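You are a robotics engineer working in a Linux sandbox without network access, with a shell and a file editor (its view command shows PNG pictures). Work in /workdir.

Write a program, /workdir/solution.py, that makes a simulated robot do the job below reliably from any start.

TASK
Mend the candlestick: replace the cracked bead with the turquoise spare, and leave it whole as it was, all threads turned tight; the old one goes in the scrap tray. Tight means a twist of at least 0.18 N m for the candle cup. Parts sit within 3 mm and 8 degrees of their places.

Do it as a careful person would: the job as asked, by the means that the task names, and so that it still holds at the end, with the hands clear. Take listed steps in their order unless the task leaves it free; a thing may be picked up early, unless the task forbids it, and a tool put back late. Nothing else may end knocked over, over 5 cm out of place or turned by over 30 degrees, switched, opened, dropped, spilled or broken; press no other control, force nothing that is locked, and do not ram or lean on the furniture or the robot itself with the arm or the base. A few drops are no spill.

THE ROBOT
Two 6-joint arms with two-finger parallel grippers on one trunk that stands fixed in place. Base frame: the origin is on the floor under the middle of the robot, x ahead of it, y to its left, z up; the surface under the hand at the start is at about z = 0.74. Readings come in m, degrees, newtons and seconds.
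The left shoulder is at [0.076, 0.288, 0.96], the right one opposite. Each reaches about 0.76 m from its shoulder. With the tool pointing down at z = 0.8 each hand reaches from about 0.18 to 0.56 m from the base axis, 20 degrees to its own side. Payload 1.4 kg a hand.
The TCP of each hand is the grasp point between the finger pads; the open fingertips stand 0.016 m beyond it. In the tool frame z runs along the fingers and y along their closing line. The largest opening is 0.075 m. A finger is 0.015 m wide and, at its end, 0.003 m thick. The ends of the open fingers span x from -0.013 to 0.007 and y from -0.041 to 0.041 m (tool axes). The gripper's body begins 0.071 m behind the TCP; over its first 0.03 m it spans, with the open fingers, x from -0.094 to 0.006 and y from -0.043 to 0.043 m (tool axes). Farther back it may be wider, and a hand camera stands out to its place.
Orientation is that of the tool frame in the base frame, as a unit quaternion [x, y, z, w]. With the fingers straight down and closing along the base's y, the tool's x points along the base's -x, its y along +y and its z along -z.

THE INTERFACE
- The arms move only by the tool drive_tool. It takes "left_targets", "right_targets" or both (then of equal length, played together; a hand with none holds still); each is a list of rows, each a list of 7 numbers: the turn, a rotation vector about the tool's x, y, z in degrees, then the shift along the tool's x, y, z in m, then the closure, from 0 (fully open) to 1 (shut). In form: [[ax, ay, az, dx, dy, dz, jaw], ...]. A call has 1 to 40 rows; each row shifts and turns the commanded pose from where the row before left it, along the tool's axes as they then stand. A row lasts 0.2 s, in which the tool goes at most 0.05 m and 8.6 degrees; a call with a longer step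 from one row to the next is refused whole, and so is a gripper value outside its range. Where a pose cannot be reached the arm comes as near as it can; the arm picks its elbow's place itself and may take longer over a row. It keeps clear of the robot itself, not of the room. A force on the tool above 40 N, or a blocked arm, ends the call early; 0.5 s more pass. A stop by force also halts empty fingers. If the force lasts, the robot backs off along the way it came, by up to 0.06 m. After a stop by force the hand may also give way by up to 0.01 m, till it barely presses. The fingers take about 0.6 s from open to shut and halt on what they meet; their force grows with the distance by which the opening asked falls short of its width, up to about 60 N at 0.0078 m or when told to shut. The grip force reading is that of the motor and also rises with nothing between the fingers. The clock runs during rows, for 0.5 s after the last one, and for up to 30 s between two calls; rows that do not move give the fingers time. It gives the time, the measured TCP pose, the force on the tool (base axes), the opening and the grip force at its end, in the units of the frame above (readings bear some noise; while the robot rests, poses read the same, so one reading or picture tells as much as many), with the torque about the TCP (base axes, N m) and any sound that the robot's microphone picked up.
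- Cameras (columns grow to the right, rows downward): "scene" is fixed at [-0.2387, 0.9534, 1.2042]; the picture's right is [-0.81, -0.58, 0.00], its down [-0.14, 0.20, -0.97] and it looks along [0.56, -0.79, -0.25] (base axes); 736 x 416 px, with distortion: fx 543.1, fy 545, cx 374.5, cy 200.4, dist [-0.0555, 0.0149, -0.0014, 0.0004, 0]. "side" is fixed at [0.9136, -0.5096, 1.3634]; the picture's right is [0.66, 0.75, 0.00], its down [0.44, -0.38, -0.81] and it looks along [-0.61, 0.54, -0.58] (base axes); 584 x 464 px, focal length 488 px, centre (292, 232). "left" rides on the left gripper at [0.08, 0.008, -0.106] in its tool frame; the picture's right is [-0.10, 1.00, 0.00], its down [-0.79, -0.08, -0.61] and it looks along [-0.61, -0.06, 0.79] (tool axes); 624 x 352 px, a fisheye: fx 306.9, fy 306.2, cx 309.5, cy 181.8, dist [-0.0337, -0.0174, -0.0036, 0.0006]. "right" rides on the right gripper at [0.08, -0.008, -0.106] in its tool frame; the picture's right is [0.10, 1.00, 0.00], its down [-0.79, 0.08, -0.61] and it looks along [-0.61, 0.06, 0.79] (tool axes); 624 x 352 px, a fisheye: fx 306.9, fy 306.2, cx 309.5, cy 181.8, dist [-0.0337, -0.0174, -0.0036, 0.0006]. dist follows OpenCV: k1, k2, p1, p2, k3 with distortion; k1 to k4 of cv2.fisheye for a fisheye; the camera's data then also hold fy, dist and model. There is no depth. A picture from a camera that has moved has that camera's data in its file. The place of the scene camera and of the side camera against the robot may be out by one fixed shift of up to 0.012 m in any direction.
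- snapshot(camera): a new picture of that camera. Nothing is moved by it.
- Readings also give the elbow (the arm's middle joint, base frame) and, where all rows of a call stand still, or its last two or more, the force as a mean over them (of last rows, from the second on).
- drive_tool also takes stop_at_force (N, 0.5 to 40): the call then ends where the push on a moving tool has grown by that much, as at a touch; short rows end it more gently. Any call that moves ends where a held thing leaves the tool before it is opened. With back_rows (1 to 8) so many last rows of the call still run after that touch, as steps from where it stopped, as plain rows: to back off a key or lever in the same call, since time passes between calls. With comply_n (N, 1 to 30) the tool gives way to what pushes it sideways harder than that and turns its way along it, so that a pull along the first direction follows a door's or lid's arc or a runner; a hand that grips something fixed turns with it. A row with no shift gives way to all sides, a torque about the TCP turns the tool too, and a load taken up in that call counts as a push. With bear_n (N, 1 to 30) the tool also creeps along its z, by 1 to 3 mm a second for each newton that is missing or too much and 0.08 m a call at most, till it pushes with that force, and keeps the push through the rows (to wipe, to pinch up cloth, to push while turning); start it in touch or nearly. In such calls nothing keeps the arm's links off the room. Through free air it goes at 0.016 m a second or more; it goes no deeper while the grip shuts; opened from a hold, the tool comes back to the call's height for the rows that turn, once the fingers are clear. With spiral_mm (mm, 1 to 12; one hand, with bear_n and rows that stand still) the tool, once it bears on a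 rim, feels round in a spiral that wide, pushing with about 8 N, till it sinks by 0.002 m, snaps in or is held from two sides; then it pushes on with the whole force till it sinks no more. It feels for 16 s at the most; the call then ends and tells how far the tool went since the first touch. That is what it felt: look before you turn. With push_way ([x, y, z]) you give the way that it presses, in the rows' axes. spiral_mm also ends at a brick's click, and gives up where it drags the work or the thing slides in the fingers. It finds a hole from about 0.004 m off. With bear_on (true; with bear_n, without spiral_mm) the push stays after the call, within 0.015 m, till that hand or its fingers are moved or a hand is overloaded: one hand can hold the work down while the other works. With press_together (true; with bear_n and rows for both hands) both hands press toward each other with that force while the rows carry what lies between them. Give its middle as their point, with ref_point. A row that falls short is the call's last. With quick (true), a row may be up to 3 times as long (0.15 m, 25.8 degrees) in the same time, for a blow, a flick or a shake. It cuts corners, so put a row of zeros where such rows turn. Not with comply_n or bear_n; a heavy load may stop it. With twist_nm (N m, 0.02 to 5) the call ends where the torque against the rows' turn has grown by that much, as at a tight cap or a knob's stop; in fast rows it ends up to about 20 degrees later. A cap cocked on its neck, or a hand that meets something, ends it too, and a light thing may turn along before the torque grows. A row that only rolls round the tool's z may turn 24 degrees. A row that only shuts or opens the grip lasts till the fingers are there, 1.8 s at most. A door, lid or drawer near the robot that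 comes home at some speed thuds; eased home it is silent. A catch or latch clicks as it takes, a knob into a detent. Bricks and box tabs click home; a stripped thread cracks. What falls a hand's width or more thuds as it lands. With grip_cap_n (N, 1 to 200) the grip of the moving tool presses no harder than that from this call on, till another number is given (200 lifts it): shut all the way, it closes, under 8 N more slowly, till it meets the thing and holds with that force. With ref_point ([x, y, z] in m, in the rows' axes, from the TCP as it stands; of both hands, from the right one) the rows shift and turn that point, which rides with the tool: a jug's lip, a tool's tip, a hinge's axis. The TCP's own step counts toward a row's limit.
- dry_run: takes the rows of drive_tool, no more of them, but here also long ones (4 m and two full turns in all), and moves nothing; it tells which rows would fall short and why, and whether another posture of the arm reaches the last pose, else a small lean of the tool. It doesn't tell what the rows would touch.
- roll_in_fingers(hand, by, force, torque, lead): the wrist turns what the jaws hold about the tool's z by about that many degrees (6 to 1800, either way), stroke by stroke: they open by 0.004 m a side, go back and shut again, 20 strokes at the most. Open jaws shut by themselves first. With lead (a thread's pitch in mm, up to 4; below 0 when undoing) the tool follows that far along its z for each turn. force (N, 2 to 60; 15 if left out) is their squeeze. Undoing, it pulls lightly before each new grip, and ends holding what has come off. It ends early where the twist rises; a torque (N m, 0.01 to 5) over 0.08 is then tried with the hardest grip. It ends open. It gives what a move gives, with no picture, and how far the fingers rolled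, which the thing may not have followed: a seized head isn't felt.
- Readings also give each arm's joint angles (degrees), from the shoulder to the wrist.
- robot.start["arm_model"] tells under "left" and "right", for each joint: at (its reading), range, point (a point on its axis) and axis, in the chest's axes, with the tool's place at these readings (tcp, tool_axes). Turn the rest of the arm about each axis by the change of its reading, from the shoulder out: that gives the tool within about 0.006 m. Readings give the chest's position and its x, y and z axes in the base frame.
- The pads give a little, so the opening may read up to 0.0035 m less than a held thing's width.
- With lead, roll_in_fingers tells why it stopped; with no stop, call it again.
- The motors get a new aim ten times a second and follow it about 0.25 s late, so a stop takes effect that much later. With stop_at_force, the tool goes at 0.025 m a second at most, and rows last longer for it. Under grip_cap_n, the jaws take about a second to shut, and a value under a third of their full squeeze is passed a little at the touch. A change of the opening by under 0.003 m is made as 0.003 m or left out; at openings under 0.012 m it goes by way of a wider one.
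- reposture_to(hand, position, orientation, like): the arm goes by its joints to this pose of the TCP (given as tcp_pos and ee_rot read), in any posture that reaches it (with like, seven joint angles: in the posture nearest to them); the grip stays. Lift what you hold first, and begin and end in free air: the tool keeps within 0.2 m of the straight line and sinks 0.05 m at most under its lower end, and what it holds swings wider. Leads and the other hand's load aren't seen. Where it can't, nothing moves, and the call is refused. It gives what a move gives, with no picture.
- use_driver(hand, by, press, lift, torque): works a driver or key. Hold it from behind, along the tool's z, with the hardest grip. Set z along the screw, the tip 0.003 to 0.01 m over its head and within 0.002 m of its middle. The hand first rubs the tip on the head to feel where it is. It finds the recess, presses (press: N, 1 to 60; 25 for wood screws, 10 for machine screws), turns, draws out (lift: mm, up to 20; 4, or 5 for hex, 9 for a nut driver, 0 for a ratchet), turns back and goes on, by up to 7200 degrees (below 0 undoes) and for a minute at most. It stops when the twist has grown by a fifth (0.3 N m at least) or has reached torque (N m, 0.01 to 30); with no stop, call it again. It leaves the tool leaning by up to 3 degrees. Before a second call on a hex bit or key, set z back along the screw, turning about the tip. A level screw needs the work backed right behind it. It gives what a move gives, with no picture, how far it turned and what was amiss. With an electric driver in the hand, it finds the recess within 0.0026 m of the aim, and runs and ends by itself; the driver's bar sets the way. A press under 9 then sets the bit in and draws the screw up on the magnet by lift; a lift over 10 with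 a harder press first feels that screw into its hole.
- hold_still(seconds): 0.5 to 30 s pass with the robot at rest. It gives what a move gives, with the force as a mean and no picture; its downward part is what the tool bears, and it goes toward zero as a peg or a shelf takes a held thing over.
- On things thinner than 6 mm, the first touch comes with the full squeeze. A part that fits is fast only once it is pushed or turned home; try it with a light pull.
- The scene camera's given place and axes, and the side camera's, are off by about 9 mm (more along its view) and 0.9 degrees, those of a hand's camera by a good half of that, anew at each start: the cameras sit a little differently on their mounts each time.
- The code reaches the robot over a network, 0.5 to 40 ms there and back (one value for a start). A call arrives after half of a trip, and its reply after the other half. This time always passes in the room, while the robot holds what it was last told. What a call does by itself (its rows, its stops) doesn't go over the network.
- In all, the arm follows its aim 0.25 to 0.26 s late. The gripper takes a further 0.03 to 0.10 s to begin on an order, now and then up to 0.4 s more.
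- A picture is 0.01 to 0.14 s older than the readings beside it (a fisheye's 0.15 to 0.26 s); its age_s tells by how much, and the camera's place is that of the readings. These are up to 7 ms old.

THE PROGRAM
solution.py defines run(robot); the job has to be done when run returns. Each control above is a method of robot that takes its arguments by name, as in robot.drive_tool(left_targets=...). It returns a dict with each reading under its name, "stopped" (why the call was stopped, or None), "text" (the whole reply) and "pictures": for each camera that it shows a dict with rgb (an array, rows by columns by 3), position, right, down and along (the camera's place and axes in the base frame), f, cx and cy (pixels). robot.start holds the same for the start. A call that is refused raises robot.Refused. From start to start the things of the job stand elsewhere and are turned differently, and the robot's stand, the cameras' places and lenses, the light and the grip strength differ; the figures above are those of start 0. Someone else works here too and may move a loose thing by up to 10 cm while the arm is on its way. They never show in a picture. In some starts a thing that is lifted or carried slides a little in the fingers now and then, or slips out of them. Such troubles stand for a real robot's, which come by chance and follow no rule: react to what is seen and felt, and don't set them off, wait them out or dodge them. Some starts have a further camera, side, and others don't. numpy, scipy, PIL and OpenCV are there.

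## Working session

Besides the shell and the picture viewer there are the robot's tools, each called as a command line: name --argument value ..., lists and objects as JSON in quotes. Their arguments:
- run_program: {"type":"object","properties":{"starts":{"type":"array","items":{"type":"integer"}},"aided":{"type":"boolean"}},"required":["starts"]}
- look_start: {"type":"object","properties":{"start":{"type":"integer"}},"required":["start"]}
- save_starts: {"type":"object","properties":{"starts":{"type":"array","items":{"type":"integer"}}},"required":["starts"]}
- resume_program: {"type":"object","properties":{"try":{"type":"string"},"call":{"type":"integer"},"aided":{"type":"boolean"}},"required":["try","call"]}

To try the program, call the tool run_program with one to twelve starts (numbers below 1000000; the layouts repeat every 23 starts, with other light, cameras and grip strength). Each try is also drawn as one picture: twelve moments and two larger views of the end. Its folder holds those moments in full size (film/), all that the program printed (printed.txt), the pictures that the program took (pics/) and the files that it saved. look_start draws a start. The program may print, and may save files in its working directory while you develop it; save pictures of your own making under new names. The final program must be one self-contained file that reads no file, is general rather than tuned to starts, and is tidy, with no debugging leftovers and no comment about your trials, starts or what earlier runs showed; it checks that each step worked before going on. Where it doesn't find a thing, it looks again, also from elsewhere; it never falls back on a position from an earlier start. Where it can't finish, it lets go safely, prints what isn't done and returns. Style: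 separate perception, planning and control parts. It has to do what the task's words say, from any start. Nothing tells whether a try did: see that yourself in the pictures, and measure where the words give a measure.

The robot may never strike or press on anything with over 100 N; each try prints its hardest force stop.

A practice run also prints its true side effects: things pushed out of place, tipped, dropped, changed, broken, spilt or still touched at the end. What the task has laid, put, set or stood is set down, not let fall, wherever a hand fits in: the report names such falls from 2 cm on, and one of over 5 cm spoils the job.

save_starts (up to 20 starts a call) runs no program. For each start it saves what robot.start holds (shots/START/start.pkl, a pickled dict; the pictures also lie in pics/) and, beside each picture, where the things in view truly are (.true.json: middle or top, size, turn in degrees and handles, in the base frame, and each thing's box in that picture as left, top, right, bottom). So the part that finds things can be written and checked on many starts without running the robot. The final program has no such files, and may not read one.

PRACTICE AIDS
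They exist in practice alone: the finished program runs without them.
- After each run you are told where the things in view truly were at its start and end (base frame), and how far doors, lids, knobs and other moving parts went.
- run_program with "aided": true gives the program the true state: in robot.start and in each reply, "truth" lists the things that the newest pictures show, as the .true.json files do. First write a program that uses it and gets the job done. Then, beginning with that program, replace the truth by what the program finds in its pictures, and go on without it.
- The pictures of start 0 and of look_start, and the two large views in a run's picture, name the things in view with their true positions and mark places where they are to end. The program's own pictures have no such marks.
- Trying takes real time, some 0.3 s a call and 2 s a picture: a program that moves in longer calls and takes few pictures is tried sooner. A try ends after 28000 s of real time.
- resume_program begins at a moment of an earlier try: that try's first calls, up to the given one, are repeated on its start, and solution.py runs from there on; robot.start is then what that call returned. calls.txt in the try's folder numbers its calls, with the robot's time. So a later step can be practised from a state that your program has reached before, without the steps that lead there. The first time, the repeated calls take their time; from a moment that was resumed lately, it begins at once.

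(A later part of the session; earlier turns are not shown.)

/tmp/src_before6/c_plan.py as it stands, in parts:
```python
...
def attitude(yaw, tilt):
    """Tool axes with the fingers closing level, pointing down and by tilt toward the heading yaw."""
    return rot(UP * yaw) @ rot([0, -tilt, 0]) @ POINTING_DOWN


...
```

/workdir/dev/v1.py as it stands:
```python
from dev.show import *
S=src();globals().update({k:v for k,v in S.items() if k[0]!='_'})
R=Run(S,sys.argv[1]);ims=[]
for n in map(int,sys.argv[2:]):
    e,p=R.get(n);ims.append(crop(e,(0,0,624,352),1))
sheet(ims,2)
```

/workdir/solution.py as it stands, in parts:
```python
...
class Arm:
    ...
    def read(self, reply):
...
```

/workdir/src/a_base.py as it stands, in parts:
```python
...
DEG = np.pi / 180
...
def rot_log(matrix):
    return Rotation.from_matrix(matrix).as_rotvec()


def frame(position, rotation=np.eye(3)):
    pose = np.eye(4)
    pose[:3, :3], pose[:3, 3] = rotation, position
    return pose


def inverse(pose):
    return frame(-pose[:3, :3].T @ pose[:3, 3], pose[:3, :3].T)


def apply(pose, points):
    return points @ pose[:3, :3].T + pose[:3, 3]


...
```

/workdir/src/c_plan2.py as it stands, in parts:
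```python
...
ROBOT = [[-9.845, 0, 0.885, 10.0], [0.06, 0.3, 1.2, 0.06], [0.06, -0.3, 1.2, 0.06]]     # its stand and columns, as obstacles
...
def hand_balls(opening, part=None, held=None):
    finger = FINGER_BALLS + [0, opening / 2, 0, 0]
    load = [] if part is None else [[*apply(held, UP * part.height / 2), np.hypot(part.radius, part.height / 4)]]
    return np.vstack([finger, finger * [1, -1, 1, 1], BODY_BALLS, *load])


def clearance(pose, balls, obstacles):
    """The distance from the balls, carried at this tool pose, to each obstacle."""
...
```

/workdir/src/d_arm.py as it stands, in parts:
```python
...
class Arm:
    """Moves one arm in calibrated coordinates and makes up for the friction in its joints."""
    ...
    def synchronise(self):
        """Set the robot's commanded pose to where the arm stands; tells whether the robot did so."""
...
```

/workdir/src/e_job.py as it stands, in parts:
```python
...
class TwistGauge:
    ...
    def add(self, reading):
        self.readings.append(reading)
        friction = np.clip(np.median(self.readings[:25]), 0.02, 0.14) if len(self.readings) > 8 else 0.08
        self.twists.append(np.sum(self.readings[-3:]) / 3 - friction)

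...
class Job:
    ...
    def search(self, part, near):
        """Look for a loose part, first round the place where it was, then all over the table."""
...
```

View /workdir/pics/z.png

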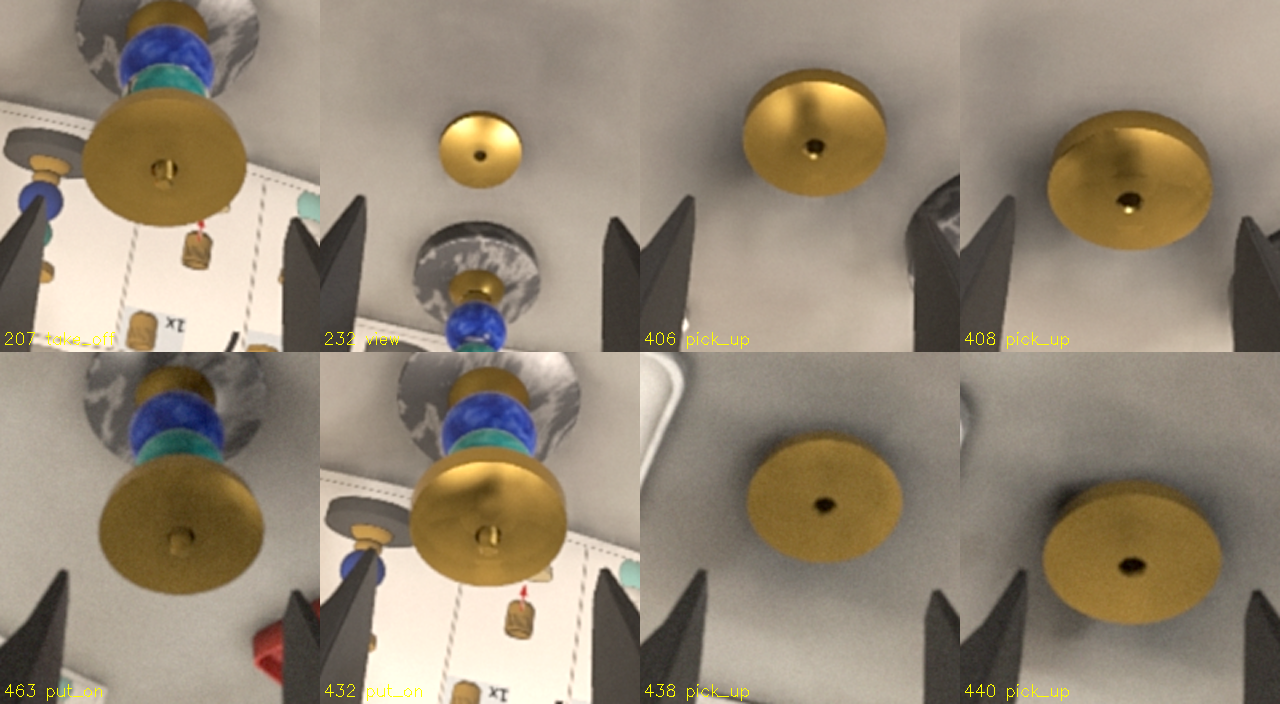

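```bash
cd /workdir && sed -n 30,44p runs/033_start191/notes.txt | cut -c1-200; sed -n 178,193p runs/033_start191/calls.txt | cut -c1-220; grep -n "^(1[5-9]" runs/033_start191/tr.txt | cut -c1-150; python3 dev/v1.py 033_start191 150 163 184 191
```

```text
[150]         see_gap -> ((5.3), ([470.8, -43.2]))
[157]         see_gap -> ((5.2), ([470.4, -46. ]))
[163]         see_gap -> ((5.8), ([470.1, -48. ]))
[171]         see_gap -> ((6.2), ([470. , -48.9]))
[178]         see_gap -> ((6.5), ([470.8, -49.5]))
[184]         see_gap -> ((7.1), ([470.7, -48.8]))
[189]       TEXT ['heard: thud']
[191]         see_gap -> ((inf), ([468.3, -48.8]))
[191]       line_up RAISED Trouble the candle cup doesn't show on the rod
[191] ===== recover candle cup cpu 15
[197]   see_gap -> ((inf), ([471.2, -47.5]))
[197]   search candle cup
[200]     examine [ 508.3 -103.6  743.5]
[206]     examine -> (([ 510.2, -103.4,  744. ]), ([-24.,  96.,  10.]))
[206]   search -> [ 510.2 -103.4  744. ]
178 360.2 s snapshot
179 361.7 s drive_tool
180 364.2 s drive_tool
181 369.2 s drive_tool
182 370.6 s drive_tool
183 375.5 s drive_tool
184 375.6 s snapshot
185 377.1 s drive_tool
186 378.6 s drive_tool
187 381.3 s drive_tool
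188 386.4 s drive_tool
189 387.7 s drive_tool
190 392.7 s drive_tool
191 392.7 s snapshot
192 394.2 s drive_tool
193 395.6 s drive_tool
59:(153, 'unscrew', [-117.0], [130.0], [-0.05, -0.04, -0.03], [2.8, 3.4, -0.3], 0.0279, 61.6)
60:(154, 'unscrew', [13.0], [134.0], [0.06, -0.21, -0.03], [-8.3, -3.4, -0.5], 0.0279, -68.2)
61:(155, 'unscrew', [13.0], [134.0], [0.02, 0.0, -0.02], [-2.5, -1.0, -0.6], 0.0449, -68.3)
62:(159, 'unscrew', [13.0], [134.0], [-0.12, 0.04, 0.01], [-2.8, -1.7, 0.7], 0.0276, 61.3)
63:(160, 'unscrew', [142.0], [137.0], [0.02, -0.13, 0.0], [-7.2, -3.2, 1.1], 0.0277, -68.5)
64:(161, 'unscrew', [142.0], [137.0], [-0.01, 0.0, -0.05], [-6.6, -2.5, -2.7], 0.0447, -68.5)
65:(167, 'unscrew', [142.0], [136.0], [0.01, 0.11, 0.02], [8.9, 6.0, 4.3], 0.028, 61.3)
66:(168, 'unscrew', [-90.0], [137.0], [0.0, -0.19, -0.09], [0.6, 2.0, 0.2], 0.0279, -68.8)
67:(169, 'unscrew', [-90.0], [137.0], [0.01, 0.05, -0.05], [-1.3, 0.2, -0.6], 0.0449, -68.8)
68:(174, 'unscrew', [-90.0], [137.0], [0.06, -0.04, -0.01], [-0.4, 0.8, 0.2], 0.028, 61.3)
69:(175, 'unscrew', [40.0], [137.0], [0.04, -0.1, -0.04], [-7.3, -2.0, 1.1], 0.028, -68.9)
70:(176, 'unscrew', [40.0], [137.0], [0.07, -0.07, -0.02], [-4.7, -1.4, -1.8], 0.045, -68.9)
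71:(180, 'unscrew', [40.0], [137.0], [0.05, -0.1, 0.03], [3.6, 2.3, 0.0], 0.0275, 61.3)
72:(181, 'unscrew', [170.0], [139.0], [0.01, -0.05, -0.04], [-5.5, -0.8, 0.1], 0.0275, -68.6)
73:(182, 'unscrew', [170.0], [139.0], [0.05, 0.02, -0.03], [-3.4, -0.3, -1.7], 0.0455, -68.6)
74:(187, 'unscrew', [169.0], [139.0], [0.04, 0.03, -0.03], [4.9, 2.7, 3.4], 0.0278, 61.0)
75:(188, 'unscrew', [-61.0], [139.0], [0.03, 0.06, 0.04], [1.6, 0.6, 0.6], 0.0278, -69.4)
76:(189, 'unscrew', [14.0], [139.0], [-0.03, 0.06, -0.02], [-0.1, -0.8, 0.9], 0.0448, -69.4)
```

View /workdir/pics/z.png

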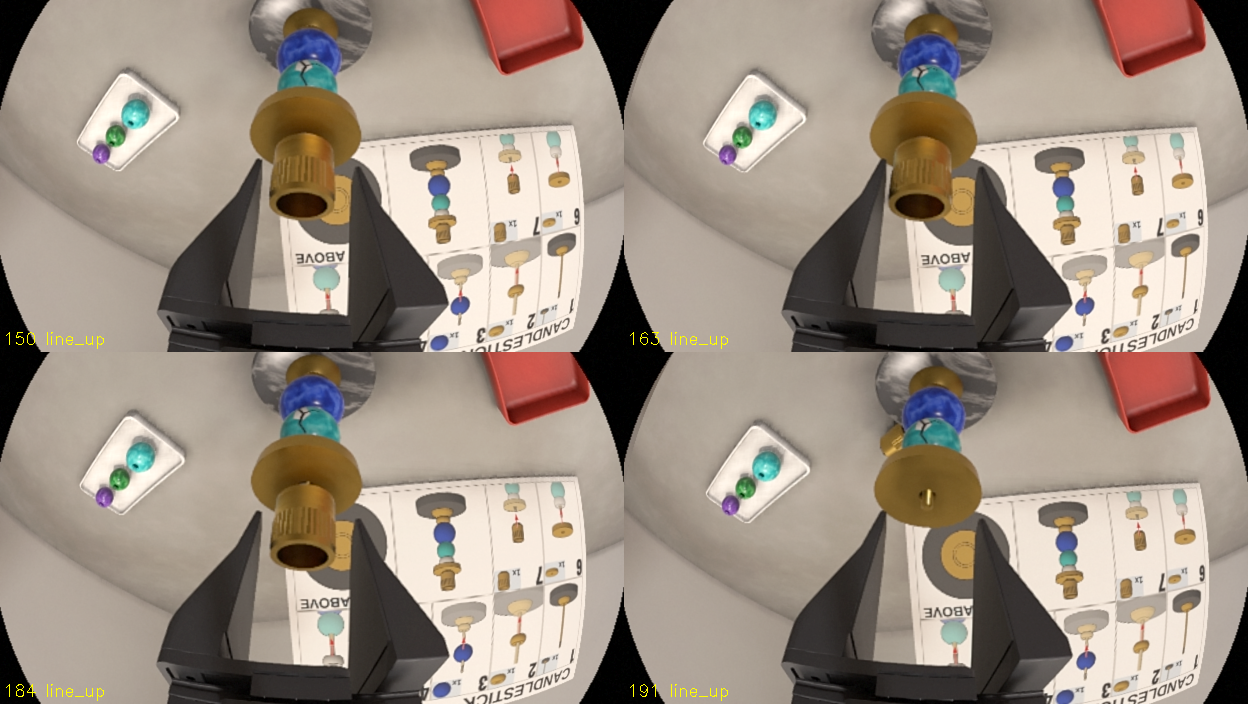

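```bash
cd /workdir && for d in runs/030* runs/031* runs/032* runs/033*; do echo -n "${d#runs/}: "; awk '/unscrew/{u=1} u&&/see_gap/{gsub(/[(),]/," ");for(i=1;i<=NF;i++) if($i=="->"){printf "%s ",$(i+1)}} u&&/bring_to \[?[0-9]/{printf "^ "} /set_down|recover/{if(u){print ""; exit}}' $d/notes.txt; done | cut -c1-200
```

```text
030_start139: 1.2 1.1 1.6 1.8 2.1 2.5 2.8 3.2 3.5 3.9 4.3 4.7 5.1 5.4 5.8 6.1 5.9 6.1 6.4 6.6 inf 6.9 12.8 
030_start142: 1.2 1.4 2.0 2.4 2.8 3.2 3.7 4.1 4.6 4.8 5.3 5.7 6.2 6.4 6.5 6.8 6.7 11.0 
030_start143: 1.1 1.6 2.0 2.4 2.8 3.3 3.6 4.1 4.5 5.1 5.4 5.9 6.0 6.1 6.4 6.7 6.8 6.9 11.4 
030_start144: 1.3 1.5 2.0 2.5 2.8 3.3 3.7 4.2 4.6 5.0 5.3 5.8 6.0 6.0 6.5 6.5 6.9 6.9 inf 7.3 12.8 
030_start150: 1.2 1.5 1.9 2.3 2.7 3.2 3.6 3.9 4.3 4.8 5.2 5.7 6.1 6.5 6.4 7.3 6.9 12.2 
030_start151: 0.9 1.4 1.8 2.3 2.7 3.1 3.6 3.9 4.5 4.8 5.3 5.6 6.1 6.1 6.2 6.7 6.9 10.7 
030_start152: 1.1 2.0 2.4 2.8 2.5 3.0 3.4 3.9 4.4 4.8 5.1 5.6 6.1 6.6 6.3 6.9 6.7 10.5 
030_start153: 1.3 1.3 2.1 2.4 2.9 3.3 3.7 4.2 4.7 4.9 5.3 5.9 5.9 6.1 6.4 6.7 6.8 7.0 11.7 
030_start155: 1.1 1.3 1.8 2.3 2.6 3.1 3.6 3.9 4.3 4.8 5.3 5.0 5.9 inf 6.2 6.4 6.7 inf 6.8 inf 6.7 17.6 
030_start157: 1.5 1.3 1.7 2.1 2.3 2.7 3.2 3.3 3.7 4.0 4.5 4.8 4.8 5.1 5.5 5.8 6.4 6.1 6.4 6.6 6.9 inf 6.7 18.5 
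030_start158: 1.1 1.3 1.9 2.4 2.8 3.1 3.7 4.0 4.4 4.9 5.3 5.6 6.1 6.6 6.5 6.9 6.9 inf 6.5 inf 6.2 12.2 
030_start160: 1.1 1.4 2.0 2.3 2.6 3.2 3.5 4.1 4.4 4.7 5.2 5.6 6.1 4.2 6.4 4.7 6.8 9.6 
031_start153: 1.2 1.6 1.9 2.3 2.7 3.2 3.6 4.0 4.5 4.9 5.3 5.7 6.2 6.6 7.0 7.4 7.1 ^ 12.8 
031_start161: 1.1 1.5 1.8 2.2 2.8 3.1 3.6 4.0 4.4 4.7 5.3 5.6 6.1 6.4 6.9 7.5 7.5 ^ 14.3 
031_start163: 1.2 1.4 2.0 2.3 2.7 3.1 3.6 4.0 4.5 4.9 5.3 5.7 6.0 6.7 7.0 7.4 7.4 ^ 13.3 
031_start164: 1.0 1.5 1.9 2.4 2.8 3.2 3.7 4.1 4.5 4.9 5.4 5.7 6.2 6.6 6.9 7.5 7.5 ^ 13.8 
031_start169: 1.2 1.5 1.9 2.3 2.8 3.3 3.6 4.1 4.5 5.0 5.3 5.8 6.2 6.6 7.0 7.5 7.5 ^ 12.5 
031_start170: 1.1 1.5 1.9 2.3 2.8 3.2 3.6 4.0 4.4 4.8 5.3 5.6 6.1 6.6 6.8 7.3 7.4 ^ 12.6 
031_start172: 1.1 1.5 1.8 2.4 2.8 3.2 3.5 4.0 4.4 4.8 5.3 5.6 6.1 6.6 6.9 7.5 7.4 ^ 14.2 
031_start174: 0.9 1.6 2.0 2.5 2.7 3.2 3.7 3.9 4.6 4.9 5.4 5.8 6.2 6.2 7.0 7.6 ^ 12.4 
031_start177: 0.9 1.3 1.7 2.2 2.6 3.0 3.4 3.7 4.3 4.7 5.1 5.5 6.0 6.5 6.8 7.3 7.0 ^ 12.6 
031_start179: 1.1 1.5 1.8 2.4 2.8 3.1 3.6 4.0 4.4 4.8 5.3 5.7 6.2 6.5 6.9 7.5 7.2 ^ 10.1 
031_start180: 1.5 1.4 1.9 2.1 2.4 2.8 3.2 3.4 3.9 4.1 4.5 4.8 5.1 5.5 5.9 6.2 6.5 6.8 7.1 7.4 ^ 11.9 
031_start183: 1.1 1.5 1.8 2.3 2.7 3.0 3.6 4.1 4.4 4.8 5.3 5.7 6.1 6.5 7.0 7.4 7.4 ^ 12.4 
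032_start184: 0.9 1.4 1.8 2.2 2.6 3.0 3.4 3.9 4.3 4.7 5.1 5.6 6.0 6.4 6.9 7.3 7.4 ^ 15.7 
032_start195: 1.2 1.4 2.0 2.4 2.8 3.3 3.7 4.1 4.5 5.0 5.3 5.8 6.2 6.7 7.0 7.6 7.6 ^ 12.7 
032_start197: 1.0 1.4 2.0 2.2 2.8 3.3 3.8 3.9 4.5 5.0 5.4 5.7 6.2 6.6 7.1 7.2 7.6 ^ 12.6 
032_start200: 1.1 1.3 1.8 2.4 2.7 3.1 3.5 4.0 4.3 4.8 5.3 5.6 6.0 6.5 7.0 7.4 7.4 ^ 13.9 
033_start185: 1.3 1.4 1.5 2.2 1.8 2.9 3.0 3.5 3.8 4.1 4.3 4.8 5.1 5.5 5.7 6.1 6.5 6.7 6.8 6.7 6.7 ^ 13.2 
033_start188: 1.3 1.4 1.9 2.3 2.8 3.2 3.6 4.1 4.4 4.9 5.3 5.8 6.2 6.5 7.0 7.4 7.2 ^ 14.5 
033_start191: 1.6 1.3 1.8 1.9 2.4 2.9 3.3 3.3 4.0 4.3 4.7 5.1 5.3 5.2 5.8 6.2 6.5 7.1 inf 
033_start201: 1.1 1.4 1.8 2.0 2.4 2.9 3.3 3.7 4.1 4.6 5.0 5.0 5.6 6.0 6.5 6.9 6.4 7.0 ^ 12.9 
033_start202: 1.0 1.4 1.9 2.3 2.7 3.1 3.6 3.9 4.3 4.8 5.3 5.6 6.0 6.4 6.9 7.2 7.3 ^ 12.9 
```

```bash
cd /workdir && cat > /tmp/a.py <<'E'
import glob,re
for d in sorted(glob.glob('/workdir/runs/03[23]*')):
    rows=[eval(l) for l in open(d+'/tr.txt') if l[0]=='(' and 'unscrew' in l]
    gaps={int(m[1]):float(m[2]) for m in re.finditer(r'\[(\d+)\] +see_gap -> \(\(([\d.]+)\)',open(d+'/notes.txt').read())}
    tot=0;last=None;out=[];n0=0
    for r in rows:
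        if not r[2] or not r[3]: continue
        a=r[2][0]-r[3][0]
        for n,g in gaps.items():
            if n0<n<r[0]: out.append(f'{tot/360:.2f}:{g}')
        n0=r[0]
        if last is not None: tot+=(a-last+100)%360-100
        last=a
    print(d[-12:],' '.join(out[:1]+out[-7:]),f'end {tot/360:.2f}')
E
python3 /tmp/a.py; for s in 139 155 158; do grep -n -A14 "see_gap -> ((6.[34])" runs/030_start$s/notes.txt | head -14 | cut -c1-150; echo; done; grep -n -B3 -A22 "def unscrew" runs/030_start155/solution.py
```

```text
032_start184 0.00:0.9 4.14:5.1 4.55:5.6 4.96:6.0 5.38:6.4 5.79:6.9 6.21:7.3 6.62:7.4 end 7.04
032_start195 0.00:1.2 4.15:5.3 4.57:5.8 4.99:6.2 5.40:6.7 5.82:7.0 6.24:7.6 6.66:7.6 end 7.08
032_start197 0.00:1.0 4.14:5.4 4.56:5.7 4.97:6.2 5.38:6.6 5.79:7.1 6.21:7.2 6.63:7.6 end 7.04
032_start200 0.00:1.1 4.18:5.3 4.60:5.6 5.01:6.0 5.42:6.5 5.84:7.0 6.26:7.4 6.67:7.4 end 7.09
033_start185 0.00:1.3 4.67:5.7 5.00:6.1 5.34:6.5 5.66:6.7 5.99:6.8 6.32:6.7 6.65:6.7 end 6.98
033_start188 0.00:1.3 4.17:5.3 4.59:5.8 5.01:6.2 5.42:6.5 5.84:7.0 6.26:7.4 6.67:7.2 end 7.09
033_start191 0.00:1.6 3.96:5.1 4.31:5.3 4.66:5.2 5.01:5.8 5.37:6.2 5.73:6.5 6.09:7.1 end 6.65
033_start201 0.00:1.1 4.58:5.0 5.00:5.6 5.41:6.0 5.82:6.5 6.24:6.9 6.66:6.4 7.08:7.0 end 7.49
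033_start202 0.00:1.0 4.18:5.3 4.59:5.6 5.01:6.0 5.43:6.4 5.84:6.9 6.26:7.2 6.67:7.3 end 7.09
36:[180]       see_gap -> ((6.4), ([ 509.1, -137.8]))
37-[184]         see_gap -> ((6.6), ([ 509.5, -141.7]))
38-[193]       see_gap -> ((inf), ([ 508. , -138.9]))
39-[197]         see_gap -> ((6.9), ([ 509.4, -140.8]))
40-[205]       see_gap -> ((12.8), ([ 511.4, -144.2]))
41-[207]       fit_held -> ((0.61), ([-0.2,  0.2,  1.8]), 0)
42-[207]   set_down (([ 370. , -190. ,  748.5]), 0, 'table')
43-[209]       fit_held -> ((0.97), ([-0.7,  0. ,  0.8]), 0)
44-[212]     let_go (([-139.5,  -45.4,   -4.1]), ([-1.3, -0.2,  2.2]))
45-[216]   set_down -> [ 0.  -1.  -4.8]
46-[216] ===== transfer drip pan table cpu 12
47-[216]   plan_transfer -> ('right', 'tilt', 14, 'yaw', 19, 'table', ([ 355. , -100. ,  748.5]))
48-[216]   plan_transfer -> ('right', 'tilt', 14, 'yaw', 19, 'table', ([ 355. , -100. ,  748.5]))
49-[216]   take_off 

35:[160]       see_gap -> ((6.4), ([ 463.7, -107.7]))
36-[164]         see_gap -> ((6.7), ([ 464.9, -110.5]))
37-[172]       see_gap -> ((inf), ([ 463.9, -108.6]))
38-[176]         see_gap -> ((6.8), ([ 465.8, -110. ]))
39-[183]       see_gap -> ((inf), ([ 463.9, -108.3]))
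40-[187]         see_gap -> ((6.7), ([ 464.3, -113.1]))
41-[195]       see_gap -> ((17.6), ([ 469.8, -115.6]))
42-[197]       fit_held -> ((0.45), ([ 0.3, -0.6,  2.1]), 0)
43-[197]   set_down (([ 385. , -235. ,  747.8]), 0, 'table')
44-[199]       fit_held -> ((0.85), ([-0.9,  0.2,  0.9]), 0)
45-[202]     let_go (([ -85.8, -119.6,   -1.8]), ([ 1.3, -0.2,  6.1]))
46-[206]   set_down -> [-1.7 -0.3 -2.6]
47-[206] ===== transfer drip pan table cpu 12
48-[206]   plan_transfer -> ('right', 'tilt', 14, 'yaw', 24, 'table', ([340. , -40. , 747.8]))

217:[448]     see_gap -> ((6.3), ([ 442.5, -161.6]))
218-[448] ===== tighten cpu 25
219-[454]   stroke_ends -> [-75.  75.]
220-[456]     see_gap -> ((7.4), ([ 439.5, -160.9]))
221-[463]     see_gap -> ((7.1), ([ 439.8, -161.3]))
222-[470]     see_gap -> ((6.6), ([ 439.4, -160.8]))
223-[478]     see_gap -> ((6.1), ([ 439.3, -160.9]))
224-[485]     see_gap -> ((5.6), ([ 438.9, -160.7]))
225-[492]     see_gap -> ((5.1), ([ 437.5, -160.5]))
226-[498]     see_gap -> ((4.7), ([ 437. , -160.8]))
227-[503]     see_gap -> ((4.3), ([ 436.6, -160. ]))
228-[511]     see_gap -> ((3.9), ([ 435.1, -160.7]))
229-[518]     see_gap -> ((3.4), ([ 435. , -160.8]))
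230-[523]     see_gap -> ((3.0), ([ 434.2, -160.5]))

1622-        self.arm.relax()
1623-        return strained >= 20
1624-
1625:    def unscrew(self, held):
1626-        """Turn the cup till it is free of its thread; ends holding it."""
1627-        arm, scene = self.arm, self.scene
1628-        low, high = stroke_ends(arm, scene, held, scene.foot + UP * CUP.seat)
1629-        gaps = []
1630-        for stroke in range(int(12 * 2 * np.pi / (high - low))):
1631-            gaps.append(self.line_up(held, low))
1632-            if stroke % 3 == 0 and gaps[-1] < 0.7 * MM:
1633-                turn_to = self.bear_down(PRESS)
1634-                for turn in np.arange(5, 31, 5) * DEG:
1635-                    turn_to(turn)
1636-                arm.relax()
1637-            else:
1638-                arm.grip(TURN_GRIP)
1639-            turn = high - tool_heading(arm.pose)
1640-            arm.swing(scene.foot, turn, PITCH * turn / (2 * np.pi))
1641-            if gaps[-1] > 4.8 * MM:
1642-                arm.grip(CARRY_GRIP)
1643-                height = arm.position[2]
1644-                arm.bring_to(height + 5 * MM)
1645-                gap = self.see_gap(arm.snapshot(), CUP)
1646-                if max(gaps[-3:]) + 2 * MM < gap - self.seated_gap < np.inf:
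1647-                    pose = frame(scene.foot + UP * (CUP.seat + gap))
```

```bash
cd /workdir && cat runs/033_start185/printed.txt | cut -c1-160; grep -n -A40 "MISCHIEF ('cup'" runs/033_start185/notes.txt | grep -v fit_held | cut -c1-420 | head -30; grep -n -B8 "isn't on its seat" runs/033_start185/notes.txt | cut -c1-150
```

```text
Setback: test drop of cup.
Setback: test drop of pan.
Setback: test drop of bead.
Setback: test drop of spare.
Setback: stopped in row 7 (right hand): the held thing left the tool; the commanded pose is now the measured one.
Setback: test drop of rondelle.
Setback: the drip pan isn't on its seat.
Setback: a pose is out of reach.
Setback: the candle cup doesn't stand where it was set down.
Setback: stopped in row 7 (right hand): the held thing left the tool; the commanded pose is now the measured one.
Setback: a pose is out of reach.
Setback: a pose is out of reach.
NOT FINISHED a pose is out of reach
Not done: fit the candle cup; tighten the candle cup.
calls 698 pics 180 cpu 102
44:[218]     MISCHIEF ('cup', False) [-174.4   -5.8  137.9]
45-[219]     TEXT ['heard: thud']
46-[220]   set_down RAISED Stopped test drop of cup
47-[220] ===== recover candle cup cpu 16
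48-[222]   search candle cup
49-[225]     examine [ 389.  -179.4  742.1]
50-[231]     examine -> (([ 393. , -176.5,  738.5]), ([ 82., -55.,  15.]))
51-[231]   search -> [ 393.  -176.5  738.5]
52-[231] ===== transfer drip pan table cpu 24
53-[231]   plan_transfer -> ('right', 'tilt', 14, 'yaw', 20, 'leans', 0, 0, 'table', ([ 340. , -100. ,  745.9]))
54-[231]   plan_transfer -> ('right', 'tilt', 14, 'yaw', 20, 'leans', 0, 0, 'table', ([ 340. , -100. ,  745.9]))
55-[231]   take_off 
56-[238]     take -> ((54.6), ([-1.3, -0.8,  1.8]))
58-[240]   set_down (([ 340. , -100. ,  745.9]), 0, 0, 'table')
59-[241]     MISCHIEF ('pan', False) [  3.3   1.6 186.3]
60-[242]     TEXT ['heard: thud']
61-[243]   set_down RAISED Stopped test drop of pan
62-[243] ===== recover drip pan cpu 25
63-[248]   see_gap -> ((inf), ([ 519.5, -132.2]))
64-[248]   search drip pan
65-[253]     examine [584.   17.8 746.7]
66-[259]     examine -> (([583.4,  21.9, 747.5]), ([  0.,   0., 100.]))
67-[259]   search -> [583.4  21.9 747.5]
68-[259] ===== transfer rondelle table cpu 26
69-[259]   plan_transfer -> ('right', 'tilt', 14, 'yaw', 20, 'leans', 0, 0, 'table', ([ 340. , -100. ,  745.9]))
70-[259]   plan_transfer -> ('right', 'tilt', 14, 'yaw', 20, 'leans', 0, 0, 'table', ([ 340. , -100. ,  745.9]))
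71-[259]   take_off 
72-[272]     take -> ((27.3), ([ 0.2,  0.4, -0.9]))
74-[274]   set_down (([ 340. , -100. ,  745.9]), 0, 0, 'table')
76-[279]     let_go (([-174.8,   33.9,   -2.3]), ([-0.7, -2.1,  5.3]))
250-[578]       miss -> (([-5.9, -2.2,  1.5]), ([ 7.5,  0.2, 19.2]), ([-1.2, -0.8]))
251-[580]           fit_held -> ((0.72), ([ 0.1, -0. , -0.1]), 0)
252-[580]       miss -> (([1.7, 0.6, 2.1]), ([ 7.6,  0.2, 19.2]), ([ 0.4, -0.1]))
253-[583]           fit_held -> ((0.68), ([-0.3, -0. ,  0.5]), 0)
254-[583]       miss -> (([ 1.3, -0.1, 16.3]), ([ 7.3,  0.2, 19.7]), ([2.1, 0.3]))
255-[583]     thread -> True
256-[584]     let_go (([ -0.2,  -0.1, 124.7]), ([6.2, 2.7, 2.8]))
257-[588]     see_gap -> ((-3.9), ([ 514.7, -135.2]))
258:[588]   put_on RAISED Trouble the drip pan isn't on its seat
```

```bash
cd /workdir && sed -n '259,$p' runs/033_start185/notes.txt | grep -v fit_held | cut -c1-520 | head -60; grep -n "^!!\|\] *!!" runs/033_start185/notes.txt | wc -l
```

```text
[588] ===== recover drip pan cpu 59
[594]   see_gap -> ((-5.1), ([ 519.5, -131.8]))
[594] ===== transfer candle cup rod cpu 59
[594]   plan_transfer -> ('right', 'tilt', 68, 'yaw', -34, 'leans', -81, -26, 'table', ([ 340. , -120. ,  745.9]))
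[594]   plan_transfer -> ('right', 'tilt', 68, 'yaw', -34, 'leans', -81, -26, 'table', ([ 340. , -120. ,  745.9]))
[594]   pick_up 
[602]     take -> ((27.1), ([0.3, 0.2, 0.2]))
[604]   set_down (([ 340. , -120. ,  745.9]), 0, -26, 'table')
[605]     !! None time_s: 1035.9 / left_tcp_pos: [0.2966, 0.3846, 1.0236] / left_ee_rot: [-0.164, 0.984, 0.012, 0.074] / left_contact_force: [-0.5, -0.3, 0.5] / left_wrist_torque: [0.01, -0.01, -0.02] / left_grip_width: 0.067 / left_gripper_force: 0.1 / left_joint angles: [-19.6, -2.1, 0.0, 95.8, 77.7, 89.9, -0.7] / left_elbow: [0.07, 0.303, 1.224] / right_tcp_pos: [0.2937, -0.1515, 0.8102] / right_ee_rot: [-0.2, 0.941, 0.071, 0.264] / 
[605]   set_down RAISED Stopped a pose is out of reach
[605] ===== recover candle cup cpu 61
[607]   ===== transfer candle cup table cpu 61
[607]     set_down (([ 340. , -120. ,  745.9]), 0, -26, 'table')
[614]       let_go (([-181. ,   10.2,    0.3]), ([-2.2, -1.1,  1. ]))
[618]     set_down RAISED Trouble the candle cup doesn't stand where it was set down
[618] ===== recover candle cup cpu 61
[620]   search candle cup
[623]     examine [ 333.9 -125.6  745.6]
[629]     examine -> (([ 334.4, -124.4,  744.2]), ([ -2.,   0., 100.]))
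[629]   search -> [ 334.4 -124.4  744.2]
[629] ===== transfer candle cup rod cpu 66
[629]   plan_transfer -> ('right', 'tilt', 18, 'yaw', 33, 'leans', 0, 0, 'rod', ([ 519.5, -131.8,  884.9]))
[629]   plan_transfer -> ('right', 'tilt', 18, 'yaw', 33, 'leans', 0, 0, 'rod', ([ 519.5, -131.8,  884.9]))
[629]   pick_up 
[636]     take -> ((27.3), ([-0.9, -0.1, -1.1]))
[637]     !! stopped in row 7 (right hand): the held thing left the tool; the commanded pose is now the measured one time_s: 1083.2 / left_tcp_pos: [0.2967, 0.3845, 1.0238] / left_ee_rot: [-0.164, 0.984, 0.012, 0.074] / left_contact_force: [0.1, -0.1, -0.2] / left_wrist_torque: [0.01, 0.02, -0.05] / left_grip_width: 0.067 / left_gripper_force: 0.0 / left_joint angles: [-19.6, -2.1, 0.0, 95.8, 77.7, 89.9, -0.6] / left_elbow: [0.07, 0.303, 1.224] / right_tcp_pos: [0.3163, -0.1316, 0.8074] / right_ee_rot: [-0.251, 0.9
[637]   pick_up RAISED Stopped stopped in row 7 (right hand): the held thing left the tool; the commanded pose is now the measured one
[637] ===== recover candle cup cpu 66
[640]   search candle cup
[643]     examine [ 294.8 -110.6  736.6]
[649]     examine -> (([ 294.8, -113.4,  740. ]), ([-97.,  25.,   6.]))
[649]   search -> [ 294.8 -113.4  740. ]
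[649] ===== transfer candle cup rod cpu 77
[649]   plan_transfer -> ('left', 'tilt', 73, 'yaw', -179, 'leans', -86, -31, 'table', ([320. , -20. , 745.9]))
[650]   plan_transfer -> ('left', 'tilt', 73, 'yaw', -179, 'leans', -86, -31, 'table', ([320. , -20. , 745.9]))
[650]   pick_up 
[651]       !! None time_s: 1125.1 / left_tcp_pos: [0.26, -0.0993, 0.8314] / left_ee_rot: [0.996, 0.002, 0.094, 0.008] / left_contact_force: [-2.9, 6.7, 0.4] / left_wrist_torque: [0.0, -0.02, 0.04] / left_grip_width: 0.067 / left_gripper_force: 0.0 / left_joint angles: [72.5, 38.1, 0.0, 90.8, 46.9, 100.1, -107.7] / left_elbow: [0.115, 0.1261, 1.168] / left hand out of reach, approached as far as the arm can: row 38 (row 38: the arm wo
[651]     travel RAISED Stopped a pose is out of reach
[651] ===== recover candle cup cpu 77
[654]   search candle cup
[657]     examine [ 290.7 -117.1  741.5]
[663]     examine -> (([ 290.6, -118.6,  740. ]), ([-96.,  26.,  11.]))
[663]   search -> [ 290.6 -118.6  740. ]
[663] ===== transfer candle cup rod cpu 90
[663]   plan_transfer -> ('right', 'tilt', -69, 'yaw', -32, 'leans', 84, 35, 'table', ([ 300. , -180. ,  745.9]))
[664]   plan_transfer -> ('right', 'tilt', -69, 'yaw', -32, 'leans', 84, 35, 'table', ([ 300. , -180. ,  745.9]))
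[664]   pick_up 
[674]       !! None time_s: 1179.4 / left_tcp_pos: [0.2966, 0.3837, 1.0251] / left_ee_rot: [-0.162, 0.984, 0.01, 0.075] / left_contact_force: [-0.7, -0.7, -0.2] / left_wrist_torque: [-0.01, -0.03, 0.02] / left_grip_width: 0.075 / left_gripper_force: 0.0 / left_joint angles: [-19.6, -2.2, 0.0, 95.5, 78.0, 89.6, -0.8] / left_elbow: [0.0689, 0.3032, 1.2241] / right_tcp_pos: [0.2766, -0.121, 0.7569] / right_ee_rot: [0.294, 0.95, -0.058, 0.0
[674]     take RAISED Stopped a pose is out of reach
[674] ===== recover candle cup cpu 92
[678]   search candle cup
[681]     examine [ 295.4 -112.5  741.5]
[687]     examine -> (([ 295.5, -110.3,  739.1]), ([-97.,  22.,   6.]))
[687]   search -> [ 295.5 -110.3  739.1]
[687] ===== transfer candle cup rod cpu 102
[687]   plan_transfer -> ('left', 'tilt', 80, 'yaw', -177, 'leans', -86, -38, 'table', ([320. , -20. , 745.9]))
[688]   plan_transfer -> ('left', 'tilt', 80, 'yaw', -177, 'leans', -86, -38, 'table', ([320. , -20. , 745.9]))
[688]   pick_up 
[693]     !! None time_s: 1227.5 / left_tcp_pos: [0.2659, -0.1134, 0.8073] / left_ee_rot: [0.999, 0.02, 0.04, 0.011] / left_contact_force: [0.3, 3.3, 1.6] / left_wrist_torque: [0.09, 0.01, -0.06] / left_grip_width: 0.0418 / left_gripper_force: 0.1 / left_joint angles: [70.2, 44.4, 0.0, 83.9, 48.9, 94.0, -107.7] / left_elbow: [0.1298, 0.1071, 1.148] / left hand out of reach, approached as far as the arm can: row 1 (row 1: the arm wou
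[693]   pick_up RAISED Stopped a pose is out of reach
6
```

```bash
cd /workdir && cat > /tmp/a.py <<'E'
import glob,re,os
n=0
for d in sorted(glob.glob('/workdir/runs/0*')):
    if not os.path.exists(d+'/notes.txt'): continue
    L=open(d+'/notes.txt').read().split('\n');cur='';out=[];nt=0
    for i,l in enumerate(L):
        if '===== transfer' in l: cur=' '.join(l.split('transfer')[1].split()[:-2]);nt+=1
        if 'RAISED' in l and ('left the tool' in l or 'slipped out' in l):
            row=re.search(r'row (\d+)',l)
            out.append(f"#{nt} {cur} @{l.split()[1]} r{row[1] if row else '-'}")
    if out: print(os.path.basename(d),nt,out)
    elif nt>=7: n+=1
print('no slips',n)
E
python3 /tmp/a.py; grep -h "out of reach" runs/033_start185/notes.txt | grep -o "hand out of reach.*" | cut -c1-300; grep -o "out of reach.*" -h runs/033_start185/calls.txt | head -3
```

```text
031_start153 10 ['#4 cracked bead tray @take_off r7']
031_start163 10 ['#1 candle cup table @travel r15', '#7 rondelle rod @pick_up r5']
031_start170 11 ['#9 drip pan rod @travel r5']
031_start183 11 ['#2 drip pan table @take_off r6']
032_start195 17 ['#6 cracked bead tray @pick_up r6', '#9 turquoise spare rod @pick_up r6']
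032_start200 8 ['#4 cracked bead tray @travel r35']
033_start185 19 ['#7 turquoise spare rod @pick_up r7', '#16 candle cup rod @pick_up r7']
033_start188 13 ['#1 candle cup table @set_down r5', '#5 turquoise spare rod @pick_up r8']
no slips 27
hand out of reach, approached as far as the arm can: row 38 (row 38: the arm wo
hand out of reach, approached as far as the arm can: row 1 (row 1: the arm wou
```

```bash
cd /workdir && cat src/a_base.py src/b_see.py src/c_plan.py src/c_plan2.py src/d_arm.py src/e_job.py > solution.py && cat >> solution.py <<'E'


def run(robot):
    arm = Arm(robot, "right"); arm.synchronise(); told = set()
    for yaw, tilt, z in [(0,14,.76),(0,14,.81),(0,30,.76),(0,40,.81),(-34,12,.757),(30,30,.81),(0,-20,.76),(90,10,.76),(90,10,.82),(130,-12,.76),(130,-12,.83),(130,10,.8),(60,14,.78)]:
        def ok(x):
            pose = frame([x, -0.13, z], attitude(yaw*DEG, tilt*DEG)); mid = frame([0.36, -0.2, z+.03], attitude(yaw*DEG, tilt*DEG))
            rows = []; cur = arm.aim
            for p in (mid, pose):
                st = inverse(cur) @ p; rows.append([*(rot_log(st[:3,:3])/DEG), *st[:3,3], 0.4]); cur = p
            t = robot.dry_run(right_targets=np.array(rows).tolist())["text"]
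            bad = "row 2" in t or "rows" in t and "short" in t and "no row" not in t.lower()
            return pose, t, bad
        lo, hi = 0.18, 0.35
        for _ in range(7):
            m = (lo+hi)/2; pose, t, bad = ok(m)
            if t[:40] not in told and len(told) < 4: told.add(t[:40]); print('   ', t[:300])
            if bad: lo = m; why = t
            else: hi = m
        pose = ok(hi)[0]; b = hand_balls(0.045)
        c = apply(pose, b[:, :3]); d = [clearance(pose, b[k:k+1], np.array(ROBOT[:1]))[0] for k in range(len(b))]
        print(yaw, tilt, z, 'x', round(hi, 3), 'clear', round(min(d)*1e3, 1), 'ball', b[np.argmin(d)]*1e3, why[60:150])
E
```

```text
(no output)
```

run_program --starts '[185]' --aided true

```text
start 185: the program ran to its end; ended at 3 s after 105 calls; force stops 0; side effects: none; picture: runs/034_start185/film.png
truly, at the start (base frame, m): candlestick foot middle [0.501, -0.128, 0.814], turned 61.0 degrees; brass spacer middle [0.501, -0.128, 0.78], turned 61.0 degrees; lapis globe middle [0.501, -0.128, 0.804], turned 61.0 degrees; turquoise spare middle [0.416, -0.306, 0.759], turned 85.0 degrees; howlite rondelle middle [0.501, -0.128, 0.86], turned 61.0 degrees; drip pan middle [0.501, -0.128, 0.873], turned 61.0 degrees; candle cup middle [0.501, -0.128, 0.896], turned 61.0 degrees; cracked bead middle [0.501, -0.128, 0.838], turned 61.0 degrees; scrap tray top [0.348, 0.113, 0.744], turned -113.0 degrees; scrap tray middle [0.348, 0.113, 0.755], turned -113.0 degrees; polishing cloth middle [0.53, 0.45, 0.758], its own corners [[0.582, 0.526, 0.741], [0.531, 0.533, 0.748], [0.507, 0.356, 0.741], [0.613, 0.436, 0.753]], 29% lying open; malachite spare middle [0.411, -0.369, 0.756], turned 85.0 degrees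; spares dish middle [0.411, -0.365, 0.746], turned -95.0 degrees; amethyst spare middle [0.406, -0.429, 0.756], turned 85.0 degrees
truly, at the end (base frame, m): candlestick foot middle [0.501, -0.128, 0.814], turned 61.0 degrees; brass spacer middle [0.501, -0.128, 0.78], turned 61.0 degrees; lapis globe middle [0.501, -0.128, 0.804], turned 61.0 degrees; turquoise spare middle [0.416, -0.306, 0.759], turned 85.0 degrees; howlite rondelle middle [0.501, -0.128, 0.86], turned 61.0 degrees; drip pan middle [0.501, -0.128, 0.873], turned 61.0 degrees; candle cup middle [0.501, -0.128, 0.896], turned 61.0 degrees; cracked bead middle [0.501, -0.128, 0.838], turned 61.0 degrees; scrap tray top [0.348, 0.113, 0.744], turned -113.0 degrees; scrap tray middle [0.348, 0.113, 0.755], turned -113.0 degrees; polishing cloth middle [0.53, 0.45, 0.758], its own corners [[0.582, 0.526, 0.741], [0.531, 0.533, 0.748], [0.507, 0.356, 0.741], [0.613, 0.436, 0.753]], 29% lying open; malachite spare middle [0.411, -0.369, 0.756], turned 85.0 degrees; spares dish middle [0.411, -0.365, 0.746], turned -95.0 degrees; amethyst spare middle [0.406, -0.429, 0.756], turned 85.0 degrees
    right hand would fall short: row 2 (row 2: the arm would meet the robot's body; short by 0.031 m and 0.0 degrees; no clear posture reaches the last pose from here; it does with the tool turned by [-10.0, 11.0, -3.0] degrees about the base axes)
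    every row is in reach
0 14 0.76 x 0.292 clear 5.2 ball [  80.    0. -110.   28.] t the robot's body; short by 0.004 m and 0.0 degrees; no clear posture reaches the last po
0 14 0.81 x 0.181 clear -15.6 ball [  80.    0. -110.   28.] t the robot's body; short by 0.004 m and 0.0 degrees; no clear posture reaches the last po
0 30 0.76 x 0.313 clear 6.4 ball [  80.    0. -110.   28.] t the robot's body; short by 0.004 m and 0.0 degrees; no clear posture reaches the last po
0 40 0.81 x 0.321 clear 6.6 ball [  80.    0. -110.   28.] t the robot's body; short by 0.006 m and 0.0 degrees; no clear posture reaches the last po
-34 12 0.757 x 0.276 clear 9.1 ball [  80.    0. -110.   28.] t the robot's body; short by 0.004 m and 0.0 degrees; no clear posture reaches the last po
30 30 0.81 x 0.28 clear -9.2 ball [  80.    0. -110.   28.] t the robot's body; short by 0.003 m and 0.0 degrees; no clear posture reaches the last po
0 -20 0.76 x 0.181 clear -22.3 ball [  80.    0. -110.   28.] t the robot's body; short by 0.003 m and 0.0 degrees; no clear posture reaches the last po
90 10 0.76 x 0.225 clear 14.4 ball [-76.  32. -92.  24.] t the robot's body; short by 0.004 m and 0.0 degrees; no clear posture reaches the last po
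90 10 0.82 x 0.219 clear 12.9 ball [ -4.   35.5 -52.   16. ] t the robot's body; short by 0.004 m and 0.0 degrees; no clear posture reaches the last po
130 -12 0.76 x 0.28 clear 16.3 ball [-76.  32. -92.  24.] t the robot's body; short by 0.003 m and 0.0 degrees; no clear posture reaches the last po
130 -12 0.83 x 0.25 clear -1.8 ball [-76.  32. -92.  24.] t the robot's body; short by 0.004 m and 0.0 degrees; no clear posture reaches the last po
130 10 0.8 x 0.248 clear 12.2 ball [-76.  32. -92.  24.] t the robot's body; short by 0.004 m and 0.0 degrees; no clear posture reaches the last po
60 14 0.78 x 0.226 clear -6.2 ball [  80.    0. -110.   28.] t the robot's body; short by 0.005 m and 0.0 degrees; no clear posture reaches the last po
```

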